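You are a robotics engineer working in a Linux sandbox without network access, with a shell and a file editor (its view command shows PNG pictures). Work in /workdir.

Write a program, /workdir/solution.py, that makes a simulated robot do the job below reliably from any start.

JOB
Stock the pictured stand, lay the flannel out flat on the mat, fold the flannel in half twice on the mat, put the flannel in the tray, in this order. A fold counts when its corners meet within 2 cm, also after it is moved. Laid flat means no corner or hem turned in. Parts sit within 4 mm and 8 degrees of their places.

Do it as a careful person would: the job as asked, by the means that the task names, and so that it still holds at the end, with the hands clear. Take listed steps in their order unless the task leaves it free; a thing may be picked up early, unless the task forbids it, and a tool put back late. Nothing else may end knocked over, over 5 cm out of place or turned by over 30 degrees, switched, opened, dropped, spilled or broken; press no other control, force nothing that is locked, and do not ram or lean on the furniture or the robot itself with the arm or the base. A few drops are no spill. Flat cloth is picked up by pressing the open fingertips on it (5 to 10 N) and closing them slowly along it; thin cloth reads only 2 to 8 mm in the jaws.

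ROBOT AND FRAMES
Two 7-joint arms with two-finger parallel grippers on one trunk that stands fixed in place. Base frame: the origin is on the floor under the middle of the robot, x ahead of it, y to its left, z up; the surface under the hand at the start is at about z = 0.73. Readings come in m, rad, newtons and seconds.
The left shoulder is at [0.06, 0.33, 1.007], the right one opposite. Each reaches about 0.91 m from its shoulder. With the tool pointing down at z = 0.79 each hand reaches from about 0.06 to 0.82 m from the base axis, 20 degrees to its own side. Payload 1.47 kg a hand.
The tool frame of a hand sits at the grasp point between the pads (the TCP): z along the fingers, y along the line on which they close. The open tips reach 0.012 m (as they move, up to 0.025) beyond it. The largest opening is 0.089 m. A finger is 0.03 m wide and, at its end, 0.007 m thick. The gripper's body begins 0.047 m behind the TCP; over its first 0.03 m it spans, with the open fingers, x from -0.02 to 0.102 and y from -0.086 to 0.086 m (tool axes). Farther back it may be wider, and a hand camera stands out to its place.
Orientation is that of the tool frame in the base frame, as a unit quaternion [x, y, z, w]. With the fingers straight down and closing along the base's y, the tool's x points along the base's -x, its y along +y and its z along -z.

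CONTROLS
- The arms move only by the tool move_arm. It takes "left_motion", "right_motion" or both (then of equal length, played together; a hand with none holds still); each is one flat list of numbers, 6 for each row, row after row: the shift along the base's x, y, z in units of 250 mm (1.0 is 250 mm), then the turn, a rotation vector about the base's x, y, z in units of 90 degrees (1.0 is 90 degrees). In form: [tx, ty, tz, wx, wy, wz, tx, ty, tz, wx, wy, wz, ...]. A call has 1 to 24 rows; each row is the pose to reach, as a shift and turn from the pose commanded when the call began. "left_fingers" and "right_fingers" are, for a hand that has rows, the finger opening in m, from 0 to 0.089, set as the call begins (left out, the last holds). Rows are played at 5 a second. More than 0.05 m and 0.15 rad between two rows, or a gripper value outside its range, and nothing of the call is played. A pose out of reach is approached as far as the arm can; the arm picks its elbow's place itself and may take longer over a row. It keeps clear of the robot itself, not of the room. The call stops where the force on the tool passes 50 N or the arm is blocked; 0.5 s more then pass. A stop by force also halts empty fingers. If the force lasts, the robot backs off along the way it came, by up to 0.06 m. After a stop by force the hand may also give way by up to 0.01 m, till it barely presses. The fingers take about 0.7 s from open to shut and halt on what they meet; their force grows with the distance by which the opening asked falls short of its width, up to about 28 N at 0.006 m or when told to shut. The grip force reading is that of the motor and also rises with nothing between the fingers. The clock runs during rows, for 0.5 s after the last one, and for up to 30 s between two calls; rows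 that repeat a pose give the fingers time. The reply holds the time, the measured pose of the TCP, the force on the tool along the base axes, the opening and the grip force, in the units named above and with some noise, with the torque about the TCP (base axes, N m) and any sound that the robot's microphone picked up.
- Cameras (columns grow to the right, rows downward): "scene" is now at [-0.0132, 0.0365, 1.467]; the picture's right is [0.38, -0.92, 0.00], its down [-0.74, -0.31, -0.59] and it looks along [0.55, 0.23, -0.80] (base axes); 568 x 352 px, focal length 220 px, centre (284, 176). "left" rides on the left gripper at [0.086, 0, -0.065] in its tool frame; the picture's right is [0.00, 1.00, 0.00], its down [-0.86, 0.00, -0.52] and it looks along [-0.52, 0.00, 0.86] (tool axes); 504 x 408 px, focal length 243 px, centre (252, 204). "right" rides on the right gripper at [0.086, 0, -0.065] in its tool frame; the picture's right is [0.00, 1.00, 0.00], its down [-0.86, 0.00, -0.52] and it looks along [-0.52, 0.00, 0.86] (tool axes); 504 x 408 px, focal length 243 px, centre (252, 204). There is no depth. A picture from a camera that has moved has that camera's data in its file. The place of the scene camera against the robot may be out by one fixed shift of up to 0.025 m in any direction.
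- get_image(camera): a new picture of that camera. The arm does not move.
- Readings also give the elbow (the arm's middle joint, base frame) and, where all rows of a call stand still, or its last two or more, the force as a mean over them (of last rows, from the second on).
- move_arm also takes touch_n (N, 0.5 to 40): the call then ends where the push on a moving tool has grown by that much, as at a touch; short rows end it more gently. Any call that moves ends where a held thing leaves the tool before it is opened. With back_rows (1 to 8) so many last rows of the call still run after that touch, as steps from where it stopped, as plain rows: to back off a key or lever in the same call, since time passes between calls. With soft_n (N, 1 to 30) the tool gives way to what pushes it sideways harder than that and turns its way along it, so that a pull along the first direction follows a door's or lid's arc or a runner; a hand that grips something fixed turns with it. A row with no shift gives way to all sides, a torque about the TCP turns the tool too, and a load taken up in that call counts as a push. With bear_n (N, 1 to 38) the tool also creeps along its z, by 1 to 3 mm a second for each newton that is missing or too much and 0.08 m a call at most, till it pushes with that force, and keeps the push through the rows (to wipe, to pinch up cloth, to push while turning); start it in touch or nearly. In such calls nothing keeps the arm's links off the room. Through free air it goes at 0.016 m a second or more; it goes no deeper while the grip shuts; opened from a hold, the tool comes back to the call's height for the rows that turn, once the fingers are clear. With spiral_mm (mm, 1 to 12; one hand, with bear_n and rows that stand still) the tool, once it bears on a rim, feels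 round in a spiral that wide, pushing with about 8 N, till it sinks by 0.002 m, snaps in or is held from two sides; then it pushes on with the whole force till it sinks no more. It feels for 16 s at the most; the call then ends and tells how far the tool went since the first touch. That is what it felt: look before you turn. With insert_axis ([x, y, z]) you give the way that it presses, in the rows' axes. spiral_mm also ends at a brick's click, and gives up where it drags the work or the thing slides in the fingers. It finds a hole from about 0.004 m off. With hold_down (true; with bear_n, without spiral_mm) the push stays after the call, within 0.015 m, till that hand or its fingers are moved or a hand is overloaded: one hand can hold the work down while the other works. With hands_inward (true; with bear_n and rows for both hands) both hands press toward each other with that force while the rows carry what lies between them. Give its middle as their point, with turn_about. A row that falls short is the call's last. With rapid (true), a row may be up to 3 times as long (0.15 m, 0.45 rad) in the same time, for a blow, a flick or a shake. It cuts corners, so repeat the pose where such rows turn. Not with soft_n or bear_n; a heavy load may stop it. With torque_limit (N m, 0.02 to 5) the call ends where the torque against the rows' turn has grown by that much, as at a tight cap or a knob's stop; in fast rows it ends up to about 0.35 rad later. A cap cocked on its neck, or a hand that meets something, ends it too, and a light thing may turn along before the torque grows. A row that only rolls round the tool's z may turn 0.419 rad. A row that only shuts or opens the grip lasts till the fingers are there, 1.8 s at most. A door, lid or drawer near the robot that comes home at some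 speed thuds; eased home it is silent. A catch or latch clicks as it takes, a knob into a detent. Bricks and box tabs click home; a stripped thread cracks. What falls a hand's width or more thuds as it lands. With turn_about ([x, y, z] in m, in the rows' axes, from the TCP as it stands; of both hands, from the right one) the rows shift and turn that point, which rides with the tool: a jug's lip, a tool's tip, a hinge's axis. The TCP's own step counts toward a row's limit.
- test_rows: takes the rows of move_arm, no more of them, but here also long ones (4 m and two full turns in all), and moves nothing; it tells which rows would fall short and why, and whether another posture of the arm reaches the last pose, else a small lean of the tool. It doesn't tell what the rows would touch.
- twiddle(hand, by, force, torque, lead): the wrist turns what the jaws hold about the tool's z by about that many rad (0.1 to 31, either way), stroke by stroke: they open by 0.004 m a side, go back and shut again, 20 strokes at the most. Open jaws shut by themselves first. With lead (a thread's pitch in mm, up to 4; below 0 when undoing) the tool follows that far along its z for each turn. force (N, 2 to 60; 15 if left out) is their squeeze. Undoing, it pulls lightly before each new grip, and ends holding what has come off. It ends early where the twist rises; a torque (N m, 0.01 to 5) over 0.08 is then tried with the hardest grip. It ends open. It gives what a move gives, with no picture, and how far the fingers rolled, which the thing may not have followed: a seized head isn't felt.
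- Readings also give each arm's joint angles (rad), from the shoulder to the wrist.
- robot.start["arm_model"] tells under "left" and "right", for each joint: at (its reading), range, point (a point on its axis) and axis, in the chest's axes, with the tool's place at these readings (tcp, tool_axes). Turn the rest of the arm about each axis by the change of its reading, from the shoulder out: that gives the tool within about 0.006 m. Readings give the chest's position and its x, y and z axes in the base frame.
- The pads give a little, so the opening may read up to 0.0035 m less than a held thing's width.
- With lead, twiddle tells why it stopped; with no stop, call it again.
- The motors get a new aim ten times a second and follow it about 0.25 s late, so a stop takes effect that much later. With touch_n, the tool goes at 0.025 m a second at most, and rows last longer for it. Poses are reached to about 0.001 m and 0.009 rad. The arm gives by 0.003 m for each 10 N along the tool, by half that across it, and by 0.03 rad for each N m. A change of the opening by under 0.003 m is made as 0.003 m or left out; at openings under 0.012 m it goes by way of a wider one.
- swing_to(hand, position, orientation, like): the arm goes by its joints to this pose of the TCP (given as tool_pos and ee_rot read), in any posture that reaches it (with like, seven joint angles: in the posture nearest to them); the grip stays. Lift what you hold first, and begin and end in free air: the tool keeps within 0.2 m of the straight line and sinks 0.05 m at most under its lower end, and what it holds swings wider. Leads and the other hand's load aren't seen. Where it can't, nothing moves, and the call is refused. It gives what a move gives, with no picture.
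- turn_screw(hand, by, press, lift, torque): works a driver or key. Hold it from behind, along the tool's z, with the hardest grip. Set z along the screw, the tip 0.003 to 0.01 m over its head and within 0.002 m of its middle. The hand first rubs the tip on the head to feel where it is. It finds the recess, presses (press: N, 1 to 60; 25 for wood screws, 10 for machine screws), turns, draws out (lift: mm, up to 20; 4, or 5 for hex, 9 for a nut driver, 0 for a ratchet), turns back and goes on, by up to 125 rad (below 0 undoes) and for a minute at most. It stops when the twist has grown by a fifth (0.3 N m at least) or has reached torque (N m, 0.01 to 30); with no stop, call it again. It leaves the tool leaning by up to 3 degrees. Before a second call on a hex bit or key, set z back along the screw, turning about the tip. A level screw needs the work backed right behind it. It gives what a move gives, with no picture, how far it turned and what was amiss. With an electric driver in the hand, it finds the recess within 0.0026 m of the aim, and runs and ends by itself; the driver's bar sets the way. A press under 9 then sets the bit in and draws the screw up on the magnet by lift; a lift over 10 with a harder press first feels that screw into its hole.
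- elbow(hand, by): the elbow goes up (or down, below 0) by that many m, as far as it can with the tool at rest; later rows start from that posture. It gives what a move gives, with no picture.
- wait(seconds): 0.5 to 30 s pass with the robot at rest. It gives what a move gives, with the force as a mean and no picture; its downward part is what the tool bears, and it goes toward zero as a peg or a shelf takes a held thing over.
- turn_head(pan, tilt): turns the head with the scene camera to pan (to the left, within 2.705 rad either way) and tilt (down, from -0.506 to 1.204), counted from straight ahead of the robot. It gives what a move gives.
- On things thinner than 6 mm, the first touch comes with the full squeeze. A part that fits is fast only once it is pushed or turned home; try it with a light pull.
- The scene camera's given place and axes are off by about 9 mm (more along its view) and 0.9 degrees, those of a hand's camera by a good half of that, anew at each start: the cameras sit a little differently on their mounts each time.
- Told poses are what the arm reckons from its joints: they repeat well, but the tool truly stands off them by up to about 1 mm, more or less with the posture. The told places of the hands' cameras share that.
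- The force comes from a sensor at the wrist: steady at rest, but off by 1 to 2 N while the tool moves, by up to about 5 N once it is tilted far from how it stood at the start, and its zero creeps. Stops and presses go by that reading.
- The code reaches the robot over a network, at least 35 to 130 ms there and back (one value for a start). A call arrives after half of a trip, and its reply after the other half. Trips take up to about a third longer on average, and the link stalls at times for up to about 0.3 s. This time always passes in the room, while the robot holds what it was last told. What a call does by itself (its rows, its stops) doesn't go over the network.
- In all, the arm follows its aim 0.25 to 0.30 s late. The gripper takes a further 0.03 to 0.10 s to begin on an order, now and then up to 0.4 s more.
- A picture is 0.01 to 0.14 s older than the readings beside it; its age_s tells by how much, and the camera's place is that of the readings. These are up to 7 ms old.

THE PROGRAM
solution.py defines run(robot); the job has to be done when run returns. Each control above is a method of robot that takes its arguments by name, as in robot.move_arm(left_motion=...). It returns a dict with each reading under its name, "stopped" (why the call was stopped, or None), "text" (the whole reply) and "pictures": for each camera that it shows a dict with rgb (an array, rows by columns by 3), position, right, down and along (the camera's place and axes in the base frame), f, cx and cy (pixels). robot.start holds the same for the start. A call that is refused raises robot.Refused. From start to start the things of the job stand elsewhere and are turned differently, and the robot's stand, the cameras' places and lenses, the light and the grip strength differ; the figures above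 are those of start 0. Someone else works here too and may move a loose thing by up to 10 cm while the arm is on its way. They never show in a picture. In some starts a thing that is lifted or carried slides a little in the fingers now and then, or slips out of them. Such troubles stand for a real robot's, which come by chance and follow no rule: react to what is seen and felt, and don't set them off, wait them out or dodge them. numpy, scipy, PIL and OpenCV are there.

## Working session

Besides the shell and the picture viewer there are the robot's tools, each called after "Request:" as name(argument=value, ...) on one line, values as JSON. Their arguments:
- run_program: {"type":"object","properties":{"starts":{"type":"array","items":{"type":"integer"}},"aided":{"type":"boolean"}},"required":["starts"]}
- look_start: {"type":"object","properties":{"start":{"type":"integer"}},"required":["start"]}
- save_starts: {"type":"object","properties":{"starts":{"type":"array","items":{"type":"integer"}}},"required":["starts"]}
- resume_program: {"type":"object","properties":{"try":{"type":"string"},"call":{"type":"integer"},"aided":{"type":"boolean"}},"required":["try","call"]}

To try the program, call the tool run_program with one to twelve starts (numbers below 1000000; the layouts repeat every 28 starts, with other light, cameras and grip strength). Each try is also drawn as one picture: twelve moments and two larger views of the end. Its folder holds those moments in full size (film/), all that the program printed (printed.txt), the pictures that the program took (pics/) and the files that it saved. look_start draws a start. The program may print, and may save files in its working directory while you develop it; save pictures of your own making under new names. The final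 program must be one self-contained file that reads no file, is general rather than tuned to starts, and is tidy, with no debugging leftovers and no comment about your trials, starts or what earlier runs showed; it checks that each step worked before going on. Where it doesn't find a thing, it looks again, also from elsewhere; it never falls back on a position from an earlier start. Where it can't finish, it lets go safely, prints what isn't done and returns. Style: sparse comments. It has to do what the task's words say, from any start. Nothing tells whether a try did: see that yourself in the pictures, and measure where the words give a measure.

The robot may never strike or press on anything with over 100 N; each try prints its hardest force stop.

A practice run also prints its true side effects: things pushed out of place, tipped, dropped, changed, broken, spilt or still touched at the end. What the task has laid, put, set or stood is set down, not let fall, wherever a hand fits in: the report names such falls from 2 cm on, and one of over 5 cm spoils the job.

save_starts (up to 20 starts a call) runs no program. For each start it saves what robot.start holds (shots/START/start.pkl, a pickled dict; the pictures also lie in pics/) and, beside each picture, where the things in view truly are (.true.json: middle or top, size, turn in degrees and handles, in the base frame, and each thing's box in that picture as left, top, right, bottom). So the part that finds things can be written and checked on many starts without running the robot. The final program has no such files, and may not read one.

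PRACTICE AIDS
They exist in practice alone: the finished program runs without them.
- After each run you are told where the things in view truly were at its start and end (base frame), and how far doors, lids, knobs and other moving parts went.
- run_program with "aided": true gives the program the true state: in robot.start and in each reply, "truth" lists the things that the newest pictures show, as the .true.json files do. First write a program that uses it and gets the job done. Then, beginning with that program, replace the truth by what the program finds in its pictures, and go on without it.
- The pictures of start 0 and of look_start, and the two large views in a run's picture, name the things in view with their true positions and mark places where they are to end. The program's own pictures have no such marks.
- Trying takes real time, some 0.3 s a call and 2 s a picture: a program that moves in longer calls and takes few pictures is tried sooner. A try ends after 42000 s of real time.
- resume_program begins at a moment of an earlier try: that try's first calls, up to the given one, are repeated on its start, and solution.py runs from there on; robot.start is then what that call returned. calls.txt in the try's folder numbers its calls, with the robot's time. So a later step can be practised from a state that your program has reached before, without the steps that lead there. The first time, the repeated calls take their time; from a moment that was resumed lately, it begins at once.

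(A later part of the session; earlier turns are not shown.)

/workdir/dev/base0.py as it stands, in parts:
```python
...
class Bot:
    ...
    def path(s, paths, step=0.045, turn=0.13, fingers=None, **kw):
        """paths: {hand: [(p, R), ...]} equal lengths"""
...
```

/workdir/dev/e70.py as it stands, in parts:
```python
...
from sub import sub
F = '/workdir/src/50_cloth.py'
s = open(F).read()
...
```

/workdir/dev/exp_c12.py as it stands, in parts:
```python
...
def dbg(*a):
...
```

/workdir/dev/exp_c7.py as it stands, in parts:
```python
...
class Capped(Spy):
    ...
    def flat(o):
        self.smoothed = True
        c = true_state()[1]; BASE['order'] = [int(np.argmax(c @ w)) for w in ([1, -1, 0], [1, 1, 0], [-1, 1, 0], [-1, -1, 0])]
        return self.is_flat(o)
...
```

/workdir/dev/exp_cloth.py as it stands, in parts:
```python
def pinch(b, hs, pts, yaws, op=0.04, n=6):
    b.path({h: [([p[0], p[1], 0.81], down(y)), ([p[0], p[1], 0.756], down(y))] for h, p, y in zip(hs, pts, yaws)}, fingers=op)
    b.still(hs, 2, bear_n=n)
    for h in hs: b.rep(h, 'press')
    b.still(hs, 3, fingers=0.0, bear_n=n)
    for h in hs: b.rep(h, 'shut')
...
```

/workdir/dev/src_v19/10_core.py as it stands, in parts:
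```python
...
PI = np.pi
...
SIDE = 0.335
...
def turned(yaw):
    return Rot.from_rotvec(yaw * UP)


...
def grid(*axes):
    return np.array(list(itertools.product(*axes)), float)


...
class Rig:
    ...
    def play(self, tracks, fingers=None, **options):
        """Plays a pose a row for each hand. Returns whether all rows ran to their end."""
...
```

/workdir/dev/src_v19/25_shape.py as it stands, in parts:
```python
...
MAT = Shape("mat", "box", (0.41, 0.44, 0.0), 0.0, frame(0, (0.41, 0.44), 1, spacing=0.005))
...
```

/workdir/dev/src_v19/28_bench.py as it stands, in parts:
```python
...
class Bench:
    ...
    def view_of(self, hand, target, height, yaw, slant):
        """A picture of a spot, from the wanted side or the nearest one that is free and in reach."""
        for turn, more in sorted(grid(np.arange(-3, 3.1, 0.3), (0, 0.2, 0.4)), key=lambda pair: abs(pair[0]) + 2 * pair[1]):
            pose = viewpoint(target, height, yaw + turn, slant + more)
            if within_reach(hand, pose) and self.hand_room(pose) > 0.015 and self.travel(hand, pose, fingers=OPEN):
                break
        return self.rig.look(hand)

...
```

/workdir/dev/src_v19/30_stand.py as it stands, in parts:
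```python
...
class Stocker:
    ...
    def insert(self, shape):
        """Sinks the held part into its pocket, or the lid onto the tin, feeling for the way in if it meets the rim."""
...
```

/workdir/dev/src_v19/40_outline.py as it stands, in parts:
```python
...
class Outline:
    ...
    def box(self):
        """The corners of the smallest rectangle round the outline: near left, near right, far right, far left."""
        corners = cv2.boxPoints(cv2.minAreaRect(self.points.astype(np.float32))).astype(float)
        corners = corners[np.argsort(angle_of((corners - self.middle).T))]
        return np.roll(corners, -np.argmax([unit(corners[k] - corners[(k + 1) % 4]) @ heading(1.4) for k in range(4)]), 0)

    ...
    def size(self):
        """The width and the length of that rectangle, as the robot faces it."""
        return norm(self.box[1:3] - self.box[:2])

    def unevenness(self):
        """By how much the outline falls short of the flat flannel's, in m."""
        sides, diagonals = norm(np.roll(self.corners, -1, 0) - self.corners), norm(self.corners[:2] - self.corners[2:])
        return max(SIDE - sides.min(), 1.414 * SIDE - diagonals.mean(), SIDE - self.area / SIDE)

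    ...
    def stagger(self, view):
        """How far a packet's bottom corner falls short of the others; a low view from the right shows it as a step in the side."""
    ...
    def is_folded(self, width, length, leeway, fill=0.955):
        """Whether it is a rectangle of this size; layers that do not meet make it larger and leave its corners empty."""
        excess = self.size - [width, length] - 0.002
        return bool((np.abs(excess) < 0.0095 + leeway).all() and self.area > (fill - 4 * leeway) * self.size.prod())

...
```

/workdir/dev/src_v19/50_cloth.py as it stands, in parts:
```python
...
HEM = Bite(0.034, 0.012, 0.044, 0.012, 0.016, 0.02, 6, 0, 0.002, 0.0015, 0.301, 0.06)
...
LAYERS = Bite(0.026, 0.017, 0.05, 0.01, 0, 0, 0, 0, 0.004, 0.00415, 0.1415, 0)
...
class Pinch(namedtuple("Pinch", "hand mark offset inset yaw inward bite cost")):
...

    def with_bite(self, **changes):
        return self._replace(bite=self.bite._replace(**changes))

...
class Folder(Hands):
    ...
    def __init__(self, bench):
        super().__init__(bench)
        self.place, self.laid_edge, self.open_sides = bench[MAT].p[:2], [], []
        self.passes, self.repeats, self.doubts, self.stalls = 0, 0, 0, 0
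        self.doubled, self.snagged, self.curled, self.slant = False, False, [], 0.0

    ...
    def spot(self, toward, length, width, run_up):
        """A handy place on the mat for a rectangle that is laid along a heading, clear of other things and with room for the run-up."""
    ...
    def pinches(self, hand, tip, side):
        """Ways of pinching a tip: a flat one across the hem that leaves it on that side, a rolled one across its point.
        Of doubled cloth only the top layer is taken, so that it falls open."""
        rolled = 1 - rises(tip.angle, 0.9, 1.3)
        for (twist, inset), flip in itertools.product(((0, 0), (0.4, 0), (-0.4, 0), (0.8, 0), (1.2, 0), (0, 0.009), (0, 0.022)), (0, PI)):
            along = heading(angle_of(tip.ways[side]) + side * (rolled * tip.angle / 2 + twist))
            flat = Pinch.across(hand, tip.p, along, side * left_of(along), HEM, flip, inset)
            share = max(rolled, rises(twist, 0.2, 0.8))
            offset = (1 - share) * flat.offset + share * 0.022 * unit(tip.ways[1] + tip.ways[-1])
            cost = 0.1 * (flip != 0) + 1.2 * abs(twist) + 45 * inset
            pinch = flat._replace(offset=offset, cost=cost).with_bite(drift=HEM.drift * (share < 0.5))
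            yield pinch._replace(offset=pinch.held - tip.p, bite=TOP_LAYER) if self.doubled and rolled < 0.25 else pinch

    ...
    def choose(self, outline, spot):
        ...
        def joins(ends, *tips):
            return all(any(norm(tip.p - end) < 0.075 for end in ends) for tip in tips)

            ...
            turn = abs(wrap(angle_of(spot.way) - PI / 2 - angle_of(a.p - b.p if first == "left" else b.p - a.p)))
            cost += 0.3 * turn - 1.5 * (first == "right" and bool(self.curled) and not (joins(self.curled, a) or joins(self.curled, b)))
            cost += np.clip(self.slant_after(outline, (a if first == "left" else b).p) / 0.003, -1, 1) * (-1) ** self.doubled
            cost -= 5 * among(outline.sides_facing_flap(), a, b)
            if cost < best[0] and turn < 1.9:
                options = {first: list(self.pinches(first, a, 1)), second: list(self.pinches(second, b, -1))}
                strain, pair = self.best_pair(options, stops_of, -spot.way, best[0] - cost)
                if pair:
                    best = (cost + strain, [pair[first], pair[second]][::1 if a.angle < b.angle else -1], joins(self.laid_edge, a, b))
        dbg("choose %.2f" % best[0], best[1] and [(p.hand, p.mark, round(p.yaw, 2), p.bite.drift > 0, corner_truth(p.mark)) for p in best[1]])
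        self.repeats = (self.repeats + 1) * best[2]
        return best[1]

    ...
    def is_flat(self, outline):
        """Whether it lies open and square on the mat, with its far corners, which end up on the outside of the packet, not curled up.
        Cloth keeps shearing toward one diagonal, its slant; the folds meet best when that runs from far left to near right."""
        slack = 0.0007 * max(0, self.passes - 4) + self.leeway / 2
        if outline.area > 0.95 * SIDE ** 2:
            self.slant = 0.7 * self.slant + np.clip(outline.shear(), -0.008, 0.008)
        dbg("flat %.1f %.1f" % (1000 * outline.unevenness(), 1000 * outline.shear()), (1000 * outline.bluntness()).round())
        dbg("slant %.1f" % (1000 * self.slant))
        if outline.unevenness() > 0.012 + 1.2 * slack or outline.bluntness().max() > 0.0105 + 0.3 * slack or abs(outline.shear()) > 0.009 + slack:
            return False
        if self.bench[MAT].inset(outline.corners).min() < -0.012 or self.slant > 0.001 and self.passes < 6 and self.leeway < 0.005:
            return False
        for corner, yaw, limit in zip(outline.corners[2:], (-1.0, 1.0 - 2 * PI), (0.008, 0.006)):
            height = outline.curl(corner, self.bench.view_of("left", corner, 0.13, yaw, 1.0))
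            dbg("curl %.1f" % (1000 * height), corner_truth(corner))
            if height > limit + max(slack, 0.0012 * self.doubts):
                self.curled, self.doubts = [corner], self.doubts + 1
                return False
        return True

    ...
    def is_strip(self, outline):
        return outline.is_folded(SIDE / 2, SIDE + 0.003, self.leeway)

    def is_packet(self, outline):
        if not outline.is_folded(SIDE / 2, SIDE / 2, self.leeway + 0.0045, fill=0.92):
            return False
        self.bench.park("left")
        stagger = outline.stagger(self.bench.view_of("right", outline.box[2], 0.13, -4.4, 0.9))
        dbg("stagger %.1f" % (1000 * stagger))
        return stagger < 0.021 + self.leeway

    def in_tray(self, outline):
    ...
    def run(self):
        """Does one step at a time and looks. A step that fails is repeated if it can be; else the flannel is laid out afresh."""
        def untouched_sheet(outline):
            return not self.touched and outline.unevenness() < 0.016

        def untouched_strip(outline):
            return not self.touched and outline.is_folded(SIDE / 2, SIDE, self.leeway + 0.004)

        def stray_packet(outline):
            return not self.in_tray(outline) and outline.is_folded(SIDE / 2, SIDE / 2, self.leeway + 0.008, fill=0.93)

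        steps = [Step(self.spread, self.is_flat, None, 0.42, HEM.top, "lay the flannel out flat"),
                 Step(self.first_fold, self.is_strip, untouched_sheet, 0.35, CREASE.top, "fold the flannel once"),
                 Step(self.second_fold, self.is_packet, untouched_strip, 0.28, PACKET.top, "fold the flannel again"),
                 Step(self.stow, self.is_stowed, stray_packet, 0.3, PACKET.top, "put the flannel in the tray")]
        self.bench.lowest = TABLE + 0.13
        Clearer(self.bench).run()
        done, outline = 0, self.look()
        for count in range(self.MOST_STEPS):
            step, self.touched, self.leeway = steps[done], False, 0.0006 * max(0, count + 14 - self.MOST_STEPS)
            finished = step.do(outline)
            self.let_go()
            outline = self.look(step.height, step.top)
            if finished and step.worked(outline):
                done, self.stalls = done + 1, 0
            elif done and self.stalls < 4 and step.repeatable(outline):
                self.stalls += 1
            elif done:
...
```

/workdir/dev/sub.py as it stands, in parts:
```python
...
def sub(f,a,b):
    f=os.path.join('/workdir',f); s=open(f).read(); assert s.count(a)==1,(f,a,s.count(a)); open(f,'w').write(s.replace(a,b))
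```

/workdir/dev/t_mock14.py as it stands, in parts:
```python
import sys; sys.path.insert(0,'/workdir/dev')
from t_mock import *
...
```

```bash
cd /workdir; cat src/40_outline.py; cat dev/build.sh; cat dev/sub.py; cat src/90_main.py
```

```text
# ---------------------------------------------------------------- seeing the flannel

Tip = namedtuple("Tip", "p index angle ways")
NEAR_SIDE, RIGHT_SIDE, FAR_SIDE, LEFT_SIDE = range(4)


def purple(view):
    """Above 0 where a pixel has the flannel's colour, or the pinkish white to which glare bleaches it."""
    _, red, green = view.tones.transpose(2, 0, 1)
    glare = view.smooth[..., ::2].min(2)
    pale = (glare > 245) & (glare > view.smooth[..., 1] + 4)
    bleached = pale | ndimage.binary_dilation(ndimage.binary_opening(pale, iterations=2), iterations=12, mask=glare > 245)
    return np.where(bleached, 0.2, np.minimum(red - green - 0.4, 3 * np.minimum(-green - 0.1, red + 0.03)))


def crossing(first, second):
    """Where the lines through two runs of points cross."""
    normals = [np.linalg.svd(points - points.mean(0))[2][1] for points in (first, second)]
    return np.linalg.lstsq(normals, [normal @ points.mean(0) for normal, points in zip(normals, (first, second))], rcond=None)[0]


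class Outline:
    """The flannel's outline on the table as one picture shows it, counter-clockwise."""
    STEP = 0.002

    def __init__(self, view, middle, size, height):
        self.view, self.plan = view, Plan(middle, size, 0.0012, TABLE + height)
        image, seen = self.plan.draw(view, purple(view))
        labels = ndimage.label(ndimage.binary_opening((image > 0) & seen, iterations=1))[0]
        sizes = np.bincount(labels.ravel(), minlength=2)[1:]
        self.mask = ndimage.binary_fill_holes(labels == np.argmax(sizes) + 1)
        self.area, self.tips = self.mask.sum() * self.plan.cell ** 2, []
        self.found = self.whole = self.area > 0.0008
        if self.found:
            self.trace(cv2.distanceTransform(np.pad(seen[1:-1, 1:-1], 1).astype(np.uint8), cv2.DIST_L2, 3) * self.plan.cell)

    def trace(self, margin):
        pixels = max(cv2.findContours(self.mask.astype(np.uint8), cv2.RETR_EXTERNAL, cv2.CHAIN_APPROX_NONE)[0], key=len)[:, 0]
        points = ndimage.gaussian_filter1d(self.plan.place(pixels), 1.0, axis=0, mode="wrap")
        points = points if cv2.contourArea(points.astype(np.float32), True) > 0 else points[::-1]
        run = vec(0, np.cumsum(norm(np.roll(points, -1, 0) - points)))
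        self.points = np.column_stack([np.interp(np.arange(0, run[-1], self.STEP), run, vec(column, column[0])) for column in points.T])
        self.inside = self.plan.places[self.mask][::7]
        self.middle = self.inside.mean(0)
        open_view = sample(margin, self.plan.pixel(self.points)[None])[0] > 0.005
        self.whole, self.seen = open_view.all(), open_view
        ahead, behind = (np.roll(self.points, -k, 0) - self.points for k in (14, -14))
        angles = (angle_of(behind.T) - angle_of(ahead.T)) % (2 * PI)
        sharpest = (angles == ndimage.minimum_filter1d(angles, 15, mode="wrap")) & ndimage.minimum_filter1d(open_view, 15, mode="wrap")
        self.tips = [self.tip_at(index, angles[index]) for index in np.flatnonzero(sharpest & (angles < 2.5))]

    def tip_at(self, index, angle):
        legs = {side: self.points[(index + side * np.arange(3, 18)) % len(self.points)] for side in (1, -1)}
        p, sharp = self.points[index], crossing(*legs.values())
        p = sharp if norm(sharp - p) < 0.005 else p
        return Tip(p, index, angle, {side: unit(leg[6:].mean(0) - p) for side, leg in legs.items()})

    def covers(self, place):
        return sample(self.mask.astype(np.uint8), self.plan.pixel(place)[None, None])[0, 0] > 0

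    @cached_property
    def box(self):
        """The corners of the smallest rectangle round the outline: near left, near right, far right, far left."""
        corners = cv2.boxPoints(cv2.minAreaRect(self.points.astype(np.float32))).astype(float)
        corners = corners[np.argsort(angle_of((corners - self.middle).T))]
        return np.roll(corners, -np.argmax([unit(corners[k] - corners[(k + 1) % 4]) @ heading(1.4) for k in range(4)]), 0)

    @cached_property
    def corners(self):
        return np.array([self.tip_at(np.argmin(norm(self.points - corner)), PI / 2).p for corner in self.box])

    @property
    def size(self):
        """The width and the length of that rectangle, as the robot faces it."""
        return norm(self.box[1:3] - self.box[:2])

    def unevenness(self):
        """By how much the outline falls short of the flat flannel's, in m."""
        sides, diagonals = norm(np.roll(self.corners, -1, 0) - self.corners), norm(self.corners[:2] - self.corners[2:])
        return max(SIDE - sides.min(), 1.414 * SIDE - diagonals.mean(), SIDE - self.area / SIDE)

    def beside(self, side, shares):
        """The points of the outline at these shares of the way along a side."""
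        start, end = self.box[side % 4], self.box[(side + 1) % 4]
        return self.points[[np.argmin(norm(self.points - start - share * (end - start))) for share in shares]]

    @cached_property
    def frame(self):
        """Where the lines of the four sides cross."""
        sides = [self.beside(side, np.linspace(0.1, 0.9, 25)) for side in range(4)]
        return np.array([crossing(sides[k - 1], sides[k]) for k in range(4)])

    def shear(self):
        """By how much the right side is ahead of the left one."""
        return (norm(self.frame[0] - self.frame[2]) - norm(self.frame[1] - self.frame[3])) / 1.414

    def bluntness(self):
        """How much is missing of each corner."""
        return np.array([((corner - self.points) @ unit(corner - self.middle)).min() for corner in self.frame])

    def midline(self, side):
        """The points of a side and of the opposite one that lie halfway between the other two."""
        shares = np.linspace(0.08, 0.24, 9)
        inner = np.array([(self.beside(side + 1, run) + self.beside(side + 3, 1 - run)).mean(0) / 2 for run in (shares, 1 - shares)])
        way = unit(inner[1] - inner[0])
        return np.array([inner[0] + way * ((self.beside(side + k, (0.45, 0.5, 0.55)).mean(0) - inner[0]) @ way) for k in (0, 2)])

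    def crease_ends(self):
        """The ends of the near side, left and right; stray corners further back do not shift them."""
        near, shares = self.beside(NEAR_SIDE, np.linspace(0.1, 0.9, 25)), np.linspace(0.1, 0.35, 12)
        along = np.linalg.svd(near - near.mean(0))[2][0]
        sides = self.beside(LEFT_SIDE, 1 - shares), self.beside(RIGHT_SIDE, shares)
        return np.array([near.mean(0) + along * ((side.mean(0) - near.mean(0)) @ along) for side in sides])

    def curl(self, corner, view):
        """About how high a corner stands: by that much it seems to stick out in a low view from over the cloth."""
        low = Outline(view, corner, 0.34, self.plan.z - TABLE)
        points = low.points[low.seen] if low.found else np.zeros((0, 2))
        beyond = np.array([-cv2.pointPolygonTest(self.points.astype(np.float32), tuple(point), True) for point in points])
        tip, hems = beyond[norm(points - corner) < 0.035], beyond[np.abs(norm(points - corner) - 0.09) < 0.03]
        return tip.max() - np.median(hems) if len(tip) and len(hems) else 0.0

    def stagger(self, view):
        """How far a packet's bottom corner falls short of the others; a low view from the right shows it as a step in the side."""
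        along, cell = unit(self.frame[2] - self.frame[1]), 0.0005
        offsets = cell * grid(np.arange(-100, 40), np.arange(-50, 50)).reshape(-1, 100, 2)
        places = np.insert(self.frame[2] + offsets @ [along, left_of(along)], 2, TABLE + 0.001, 2)
        cloth = ndimage.binary_opening(sample(purple(view), view.project(places)) > 0, np.ones((3, 2)))
        side = cell * cloth.argmax(1)[:np.argmin(cloth[:, :85].any(1))]
        slopes = np.flatnonzero(side[8:] - side[:-8] > 0.0022)
        if len(slopes) == 0:
            return 0.0
        step = slopes[0] + np.argmax(np.diff(side[slopes[0]:slopes[0] + 14]))
        return np.hypot(cell * (len(side) - step), 0.7 * (np.median(side[-10:-4]) - side[max(0, step - 3)]))

    def is_folded(self, width, length, leeway, fill=0.955):
        """Whether it is a rectangle of this size; layers that do not meet make it larger and leave its corners empty."""
        excess = self.size - [width, length] - 0.002
        return bool((np.abs(excess) < 0.0095 + leeway).all() and self.area > (fill - 4 * leeway) * self.size.prod())

    def sides_facing_flap(self):
        """Where a turned-in hem shortens the square one way, the sides by which it may be lifted so that the flap hangs and falls open."""
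        narrow, short = SIDE - self.size
        if self.area < 0.91 * self.size.prod() or min(narrow, short) > 0.015 or not 0.02 < max(narrow, short) < 0.1:
            return []
        return [FAR_SIDE] if short > narrow else [LEFT_SIDE, RIGHT_SIDE]

    def outermost(self, place, way):
        """The point of the outline near a place that sticks out most along a way."""
        offsets = self.points - place
        return self.points[np.argmax(offsets @ way - 8 * norm(offsets) ** 2)]

    def unmoved(self, views):
        """Whether new pictures show each side of the outline where it was."""
        ahead = np.roll(self.points, -4, 0) - np.roll(self.points, 4, 0)
        inward = 0.008 * left_of(ahead.T).T / norm(ahead)[:, None]
        seen, agrees = np.zeros((2, len(ahead)), bool)
        for view in views:
            inner, outer = (view.project(np.insert(self.points + side * inward, 2, self.plan.z, 1)) for side in (1, -1))
            shown = view.shows(inner) & view.shows(outer)
            seen |= shown
            agrees |= shown & (sample(purple(view), inner[None])[0] > 0) & (sample(purple(view), outer[None])[0] < 0)
        sides = [seen & (inward @ unit(a - b) > 0.006) for a, b in zip(self.box, np.roll(self.box, 1, 0))]
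        dbg("unmoved", [(side.sum(), agrees[side].sum()) for side in sides])
        return all(agrees[side].mean() > 0.4 for side in sides if side.sum() > 20)

    def tip_near(self, place, into):
        """The nearest tip from which the cloth lies the way into; None if there is none."""
        tips = [tip for tip in self.tips if norm(tip.p - place) < 0.03 and tip.angle < 2.2 and unit(tip.ways[1] + tip.ways[-1]) @ unit(into) > 0.6]
        return min(tips, key=lambda tip: norm(tip.p - place)).p if tips else None

    def hems(self):
        """Pairs of tips that may be the two ends of a hem, the likeliest first, each with a cost."""
        found, count, spread = [], len(self.points), rises(self.area / SIDE ** 2, 0.35, 0.7)
        for a, b in itertools.permutations(self.tips, 2):
            length = norm(b.p - a.p)
            if (b.index - a.index) % count < 0.55 * count and 0.1 < length < SIDE + 0.02:
                outside = np.mean((self.inside - a.p) @ left_of(unit(b.p - a.p)) < -0.004)
                blunt = sum(2 * rises(tip.angle, 1.7, 2.5) + 0.8 * abs(tip.angle - 0.6 - spread) for tip in (a, b))
                found.append((blunt + 14 * outside + abs(SIDE - length) * (4 + 14 * spread) + 25 * max(0, 0.16 - length), a, b))
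        return sorted(found, key=lambda hem: hem[0])

#!/bin/bash
# build.sh -> final program (dbg lines stripped);  build.sh exp.py -> dev program
cd /workdir
if [ -z "$1" ]; then cat src/*.py | grep -vE '^\s*dbg(_look)?\(' > solution.py; else cat src/*.py dev/devtools.py "$@" > solution.py; fi
python3 -c "import ast;ast.parse(open('solution.py').read())"
import os
def sub(f,a,b):
    f=os.path.join('/workdir',f); s=open(f).read(); assert s.count(a)==1,(f,a,s.count(a)); open(f,'w').write(s.replace(a,b))

# ---------------------------------------------------------------- the job

def run(robot):
    bench = Bench(Rig(robot))
    try:
        bench.survey()
    except Exception as trouble:
        print(f"Neither the stand nor the flannel is done: {trouble}.")
        return
    for worker, undone in ((Stocker(bench), "The stand is not fully stocked"), (Folder(bench), "The flannel is not folded and in the tray")):
        try:
            worker.run()
        except Exception as trouble:
            print(f"{undone}: {trouble}.")
            dbg(__import__("traceback").format_exc()[-900:])
            bench.bumps = 0
            with contextlib.suppress(Trouble, robot.Refused):
                worker.let_go()
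    with contextlib.suppress(Trouble, robot.Refused):
        for hand in HANDS:
            bench.park(hand)
```

```bash
cd /workdir; cp -r src dev/src_v19_final_before20 2>/dev/null; cat > dev/e20.py <<'EOF'
import sys; sys.path.insert(0,'/workdir/dev')
from sub import sub
f='src/50_cloth.py'
sub(f,'''    def with_bite(self, **changes):
''','''    @property
    def hemmed_in(self):
        """Whether the left arm must come round so far for it that the other hand, if that is there first, is in its way."""
        return self.hand == "left" and self.yaw < -5.3

    def with_bite(self, **changes):
''')
sub(f,'''            pinch = flat._replace(offset=offset, cost=cost).with_bite(drift=HEM.drift * (share < 0.5))
''','''            pinch = flat._replace(offset=offset, cost=cost + 0.3 * flat.hemmed_in).with_bite(drift=HEM.drift * (share < 0.5))
''')
sub(f,'''                    best = (cost + strain, [pair[first], pair[second]][::1 if a.angle < b.angle else -1], joins(self.laid_edge, a, b))
''','''                    sharper_first = [pair[first], pair[second]][::1 if a.angle < b.angle else -1]
                    best = (cost + strain, sorted(sharper_first, key=lambda pinch: not pinch.hemmed_in), joins(self.laid_edge, a, b))
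''')
sub(f,'outline.unevenness() > 0.012 + 1.2 * slack','outline.unevenness() > 0.0055 + 1.2 * slack')
sub(f,'''        return outline.is_folded(SIDE / 2, SIDE + 0.003, self.leeway)
''','''        return outline.is_folded(SIDE / 2, SIDE + 0.003, self.leeway) and outline.size[1] < SIDE + 0.0098 + self.leeway
''')
sub(f,'stagger < 0.021 + self.leeway','stagger < 0.02 + self.leeway')
sub(f,'0.0006 * max(0, count + 14 - self.MOST_STEPS)','np.interp(count / self.MOST_STEPS, (0.3, 0.75, 1), (0, 0.003, 0.009))')
EOF
python3 dev/e20.py; grep -n "leeway" src/50_cloth.py; cat dev/exp_c12.py; sed -n 1,60p dev/t_mock14.py
```

```text
66:        self.holding, self.missed, self.touched, self.leeway = {}, [], False, 0.0
355:        leeway = MAT.size[:2] / 2 - turned(toward).apply(rim).max(0)[:2]
356:        for x, y, turn in grid(np.linspace(-leeway[0], leeway[0], 17), np.linspace(-leeway[1], leeway[1], 23), (-0.1, -0.05, 0, 0.05, 0.1)):
521:        slack = 0.0007 * max(0, self.passes - 4) + self.leeway / 2
528:        if self.bench[MAT].inset(outline.corners).min() < -0.012 or self.slant > 0.001 and self.passes < 6 and self.leeway < 0.005:
592:        spot, layers = self.spot(PI + 0.08, SIDE / 2, SIDE / 2, 0.11), LAYERS._replace(least=max(0.0032, LAYERS.least - self.leeway / 6))
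612:        return outline.is_folded(SIDE / 2, SIDE + 0.003, self.leeway) and outline.size[1] < SIDE + 0.0098 + self.leeway
615:        if not outline.is_folded(SIDE / 2, SIDE / 2, self.leeway + 0.0045, fill=0.92):
620:        return stagger < 0.02 + self.leeway
627:        tray, leeway = fit(self.bench[TRAY], [outline.view], (8, 6, 4, 3, 2), LEVEL), self.leeway + 0.004
631:        return self.in_tray(outline) and outline.is_folded(SIDE / 2, SIDE / 2, leeway) and outline.bluntness().max() < 0.01 + leeway
639:            return not self.touched and outline.is_folded(SIDE / 2, SIDE, self.leeway + 0.004)
642:            return not self.in_tray(outline) and outline.is_folded(SIDE / 2, SIDE / 2, self.leeway + 0.008, fill=0.93)
652:            step, self.touched, self.leeway = steps[done], False, np.interp(count / self.MOST_STEPS, (0.3, 0.75, 1), (0, 0.003, 0.009))
665:                if self.leeway > 0.002:

_run = run
CAP = {'t': 1400}
class Capped(Spy):
    def __getattr__(s, name):
        if s.last['t'] > CAP['t']: raise Trouble('time cap')
        return Spy.__getattr__(s, name)
_survey = Bench.survey
def _told(bench):
    _survey(bench)
    print(errors(bench), '\nwall', bench.wall - bench[MAT].p[1], bench.rig.mount)
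Bench.survey = _told
_stock = Stocker.run
def _stocked(self):
    try:
        _stock(self); print('STOCKED'); builtins.print('stocked t=%.0f' % self.rig.now['t'])
    except Exception as e:
        builtins.print('STOCK FAILED', repr(e)); raise
    finally:
        CAP['t'] = self.rig.now['t'] + 900
Stocker.run = _stocked

def true_state():
    t = TRUTH.get('flannel'); c = np.array(t['own_corners'])
    worst = 1000 * max(norm(a - b) for a in c for b in c)
    pairs = sorted(1000 * norm(c[i] - c[j]) for i in range(4) for j in range(i))[:2]
    return t, c, worst, pairs
LINE, BASE = [], {}
def mm(v): return ','.join('%d' % round(1000 * x) for x in v)
SHORT = {'lay the flannel out flat': 'flat', 'fold the flannel once': 'fold1', 'fold the flannel again': 'fold2', "bring the flannel's corners together": 'tight', 'put the flannel in the tray': 'stow'}
def dbg(*a):
    print(*a)
    if a[0] == 'pinch': LINE.append('g' + ','.join('%.1f' % (1000 * g) for g in a[3]))
    elif str(a[0]).startswith('choose'): LINE.append(a[0][7:10] + ('' if not a[1] else ''.join(p[-1][1:2] for p in a[1])))
    elif str(a[0]).startswith('curl'): LINE.append('c' + a[0][5:])
    elif str(a[0]).startswith('depth'): LINE.append('d' + a[0][6:])
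    elif a[0] == 'ease': LINE.append('E%s%.1f' % (a[1][0], 1000 * a[2]))
    elif str(a[0]).startswith('stagger'): LINE.append('S' + a[0][8:])
    elif str(a[0]).startswith('blunt'): LINE.append('B' + a[0][6:])
    elif str(a[0]).startswith('slant'): LINE.append('sl' + a[0][6:])
    elif a[0] == 'spot' and a[-1]: LINE.append('TOP')
    elif str(a[0]).startswith('outline'): BASE['size'] = mm(a[1]) + ' f' + a[3][6:]
    elif str(a[0]).startswith('flat '): LINE.append('u%s/s%s/b%d,%d' % (*a[0].split()[1:], a[1][:2].max(), a[1][2:].max()))
    elif a[0] == 'STEP':
        name = SHORT[a[1]]
        if not TRUTH.get('flannel'):
            builtins.print(name, ' '.join(LINE), BASE['size'], '>%d' % a[3], a[4], flush=True); LINE.clear(); return
        t, c, worst, pairs = true_state()
        if name == 'flat': BASE['order'] = [int(np.argmax(c @ w)) for w in ([1, 1, 0], [-1, 1, 0], [-1, -1, 0], [1, -1, 0])]
        o = BASE['order']; c = c[o]
        text = ('A%.0f x%s y%s' % (worst, mm(c[:, 0] - c[1, 0]), mm(c[:, 1] - c[1, 1])) if worst < 90 else
                'P%.0f,%.0f far%s near%s' % (*pairs, mm((c[0] - c[1])[:2]), mm((c[3] - c[2])[:2])) if pairs[1] < 60 else ''.join(map(str, o)) + ' o%.2f' % t['lies_open'])
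        builtins.print(name, ' '.join(LINE), BASE['size'] * (name != 'flat'), text, 'z' + mm(c[:, 2] - TABLE), '>%d' % a[3], a[4], flush=True)
        LINE.clear()
_look = dbg_look
def dbg_look(folder, tag, hands=None):
    if not TRUTH or tag == 'hang' or tag == 'shut' and folder.rig.gap('right') > 0.02: return
    if tag == 'down' or tag == 'shut' and (true_state()[3][1] > 60 or hands == ['left']): return
    _look(folder, tag, hands if tag == 'arc' else ['right'])
    if tag == 'high' and true_state()[2] < 90:
        LINE.append('hang' + mm(folder.tips('right')[2] - true_state()[1][BASE['order'], 2]))
def run(robot):
    spy = Capped(robot)
    _run(spy)
    builtins.print('end t=%.0f' % spy.last['t'])
import sys; sys.path.insert(0,'/workdir/dev')
from t_mock import *
G=Folder.spot.__globals__
G.update(START=392,TRUTH={'flannel':{'own_corners':np.random.rand(4,3)*.01,'lies_open':1,'top_z':0}},builtins=builtins,errors=None)
exec(open('/workdir/dev/'+sys.argv[2]).read().replace('class Capped(Spy)','class Capped').replace('_run = run',''),G)
f,m=folder_on(int(sys.argv[1])); mat=f.bench[MAT].p[:2]
def go(name,poly,label,fn=None):
    m.poly=poly; f.place=poly.mean(0); o=f.look(); t=m.t; c=time.time(); m.log=[]
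    r=fn(f,o) if fn else getattr(f,name)(o); f.let_go(); G['dbg']('STEP',list(G['SHORT'])[label],'->',1,'t'); builtins.print('   ', name,r,'%.0f s, %.1f cpu'%(m.t-t,time.time()-c))
builtins.print('--- loop')
shapes=[Box(mat,0.3,.2,.2).box,Box(mat,0,.335,.3).box,Box(mat,0,.335,.17).box,Box(mat,0,.335,.335).box,Box(mat,0,.335,.17).box,Box(mat-[.05,.05],0,.17,.17).box,Box(f.bench[TRAY].p[:2],tray_heading(f.bench[TRAY]),.17,.17).box,
        Box(mat,0,.335,.17).box,Box(mat,0,.335,.335).box,Box(mat,0,.335,.17).box,Box(mat-[.05,.05],0,.17,.17).box,Box(f.bench[TRAY].p[:2],tray_heading(f.bench[TRAY]),.17,.17).box]
f,m=folder_on(int(sys.argv[1])); _g=Rig.gap; Rig.gap=lambda s,h:(0.0036 if h=='left' and abs(_g(s,h)-0.0042)<1e-6 else _g(s,h)); look=Folder.look
def nxt(self,*a):
    m.poly=shapes.pop(0); self.place=m.poly.mean(0); return look(self,*a)
Folder.look=nxt; Clearer.run=lambda s:0
try: f.run()
except IndexError: builtins.print('shapes used up')
```

```bash
cd /workdir; cat dev/b3.py | head -60
```

```text
import glob,re,numpy as np,collections
T=collections.defaultdict(list)
for d in sorted(glob.glob('/workdir/runs/0[678]*_start*')):
    run=d.split('/')[-1]
    if run[:3] not in('062','069','072','078','081','083','084','086'): continue
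    try: txt=open(d+'/log.txt').read()
    except: continue
    for blk in txt.split('\nSTEP '):
        m=re.search(r"choose \S+ \[\('(\w+)', array\(\[(.*?)\]\), np.float64\((\S+?)\).*?\('(\w+)', array\(\[(.*?)\]\), np.float64\((\S+?)\)",blk)
        if not m or 'outline' not in blk: continue
        h1,p1,y1,h2,p2,y2=m.groups(); P={h1:np.array(eval(p1)),h2:np.array(eval(p2))}; Y={h1:float(y1),h2:float(y2)}
        ang=np.arctan2(*(P['left']-P['right'])[::-1]); kind={0:'Lfar',1:'across',2:'Lnear',-2:'Lnear',-1:'crossed'}[int(round(ang/(np.pi/2)))]
        ok='stretched' in blk; n=len(re.findall(r'^near ',blk,re.M)); hands=set(re.findall(r'^near (\w+)',blk,re.M))
        if kind=='across' and len(hands)==2: T[kind,'ok'].append('') ; continue
        T[kind,h1+' first','L%.0f'%Y['left'],'R%.0f'%Y['right']].append(('+' if len(hands)==2 else '-')+('' if len(hands)==2 else '%s(%.2f,%.2f|%.2f,%.2f|%.1f,%.1f)'%(run[-3:],*P['left'],*P['right'],Y['left'],Y['right'])))
for k in sorted(T): print(k,len(T[k]),'ok',sum(x=='+' for x in T[k]),' '.join(x for x in T[k] if len(x)>1))
```

```bash
cd /workdir; cat > dev/e20b.py <<'EOF'
import sys; sys.path.insert(0,'/workdir/dev')
from sub import sub
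f='src/50_cloth.py'
sub(f,'''        spot, layers = self.spot(PI + 0.08, SIDE / 2, SIDE / 2, 0.11), LAYERS._replace(least=max(0.0032, LAYERS.least - self.leeway / 6))
''','''        spot = self.spot(PI + 0.08, SIDE / 2, SIDE / 2, 0.11)
        layers = LAYERS._replace(least=np.interp(self.leeway, (0.002, 0.007), (LAYERS.least, 0.0032)))
''')
sub(f,'''        stagger = outline.stagger(self.bench.view_of("right", outline.box[2], 0.13, -4.4, 0.9))
        dbg("stagger %.1f" % (1000 * stagger))
        return stagger < 0.02 + self.leeway
''','''        self.stagger = outline.stagger(self.bench.view_of("right", outline.box[2], 0.13, -4.4, 0.9))
        dbg("stagger %.1f" % (1000 * self.stagger))
        return self.stagger < 0.02 + self.leeway
''')
sub(f,'''self.doubled, self.snagged, self.curled, self.slant = False, False, [], 0.0''','''self.doubled, self.snagged, self.curled, self.slant, self.stagger = False, False, [], 0.0, 0.0''')
sub(f,'if self.leeway > 0.002:','if self.leeway > 0.002 or self.stagger > 0.02:')
sub(f,'''        """Does one step at a time and looks. A step that fails is repeated if it can be; else the flannel is laid out afresh."""
''','''        """Does one step at a time and looks. A step that fails is repeated if it can be; else the flannel is laid out afresh.
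        The checks get some leeway as the steps run out."""
''')
sub(f,'''        leeway = MAT.size[:2] / 2 - turned(toward).apply(rim).max(0)[:2]
        for x, y, turn in grid(np.linspace(-leeway[0], leeway[0], 17), np.linspace(-leeway[1], leeway[1], 23), (-0.1, -0.05, 0, 0.05, 0.1)):
''','''        play = MAT.size[:2] / 2 - turned(toward).apply(rim).max(0)[:2]
        for x, y, turn in grid(np.linspace(-play[0], play[0], 17), np.linspace(-play[1], play[1], 23), (-0.1, -0.05, 0, 0.05, 0.1)):
''')
EOF
python3 dev/e20b.py; dev/build.sh dev/exp_c12.py; timeout 400 python3 dev/t_mock14.py 21 exp_c12.py 2>&1 | tail -30; cat dev/t_slant.py | head -40
```

```text
curl 1.1 
curl 0.4 
STEP lay the flannel out flat -> 1 t=221
flat 1.6 g3.6 g4.2 u1.4/s-0.1/b2,2 sl-0.1 c1.1 c0.4  A12 x4,0,0,0 y-2,0,-9,-9 z-727,-721,-728,-728 >1 t=221
plan Spot(middle=array([0.45  , 0.2322]), way=array([0., 1.]), run_up=0.11) [(array([0.45  , 0.3618]), np.float64(-1.57)), (array([0.45  , 0.0282]), np.float64(-1.57))]
unmoved [(np.int64(88), np.int64(88)), (np.int64(163), np.int64(163)), (np.int64(88), np.int64(88)), (np.int64(146), np.int64(146))]
  shut [0.0036, 0.0042]
pinch True ['left', 'right'] [0.0036, 0.0042]
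outline 0.504 uneven 167.0 [0.168  0.3336]  fill 1.009 True
STEP fold the flannel once -> 2 t=266
fold1 g3.6,4.2 hang916,910,918,918 168,334 f.009 A12 x4,0,0,0 y-2,0,-9,-9 z-727,-721,-728,-728 >2 t=266
plan Spot(middle=array([0.3926, 0.1832]), way=array([-0.9996, -0.03  ]), run_up=0.11) [(array([0.45 , 0.279]), np.float64(-1.57)), (array([0.45 , 0.111]), np.float64(-4.71))]
unmoved [(np.int64(70), np.int64(70)), (np.int64(162), np.int64(162)), (np.int64(71), np.int64(71)), (np.int64(160), np.int64(160))]
  shut [0.0036]
pinch True ['left'] [0.0036]
pinch True ['right'] [0.0042]
outline 0.251 uneven 251.0 [0.1668 0.1678]  fill 1.006 True
stagger 0.0
STEP fold the flannel again -> 3 t=332
fold2 g3.6 g4.2 hang910,904,912,912 S0.0 167,168 f.006 A12 x4,0,0,0 y-2,0,-9,-9 z-727,-721,-728,-728 >3 t=332
plan Spot(middle=array([ 0.378 , -0.0869]), way=array([-0.9999, -0.0127]), run_up=0.08) [(array([0.3168, 0.229 ]), np.float64(-1.57)), (array([0.3167, 0.0622]), np.float64(-4.71))]
unmoved [(np.int64(84), np.int64(84)), (np.int64(82), np.int64(82)), (np.int64(85), np.int64(85)), (np.int64(82), np.int64(82))]
  shut [0.0036, 0.0042]
pinch True ['left', 'right'] [0.0036, 0.0042]
tray from above 0.5071448760079779 
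outline 0.245 uneven 252.9 [0.1663 0.1659]  fill 0.997 True
tray at last 0.0  0.033361615359985455
blunt 2.3
STEP put the flannel in the tray -> 4 t=370
stow g3.6,4.2 hang916,910,918,918 B2.3 166,166 f.997 A12 x4,0,0,0 y-2,0,-9,-9 z-727,-721,-728,-728 >4 t=370
import sys; sys.path.insert(0,'/workdir/dev')
from t_mock import *
G=Folder.spot.__globals__; G['dbg']=lambda *a:None
N='NL NR FR FL'.split()
for s in map(int,sys.argv[1:]):
    f,m=folder_on(s); spot=f.spot(PI,SIDE,SIDE,.08); out=[]
    for name,size,slant in (('G',(.335,.335),-.008),('b',(.335,.335),.008),('Gflapx',(.335,.30),-.008),('bflapy',(.30,.335),.008),('G~',(.325,.32),-.008)):
        m.poly=Box(spot.middle,angle_of(-spot.way),*size).box; f.place=m.poly.mean(0); o=f.look()
        f.slant,f.repeats=slant,0; f.laid_edge=list(o.box[:2]); ps=f.choose(o,spot)
        d={p.hand:p for p in ps} if ps else None
        out.append('%s%s:%s'%(name,(o.size*1000).round().astype(int).tolist(),d and '%s-%s>%+.0f'%(*[N[np.argmin(norm(o.box-d[h].mark))] for h in HANDS],1000*f.slant_after(o,d['left'].mark))))
    builtins.print(s,*out)
```

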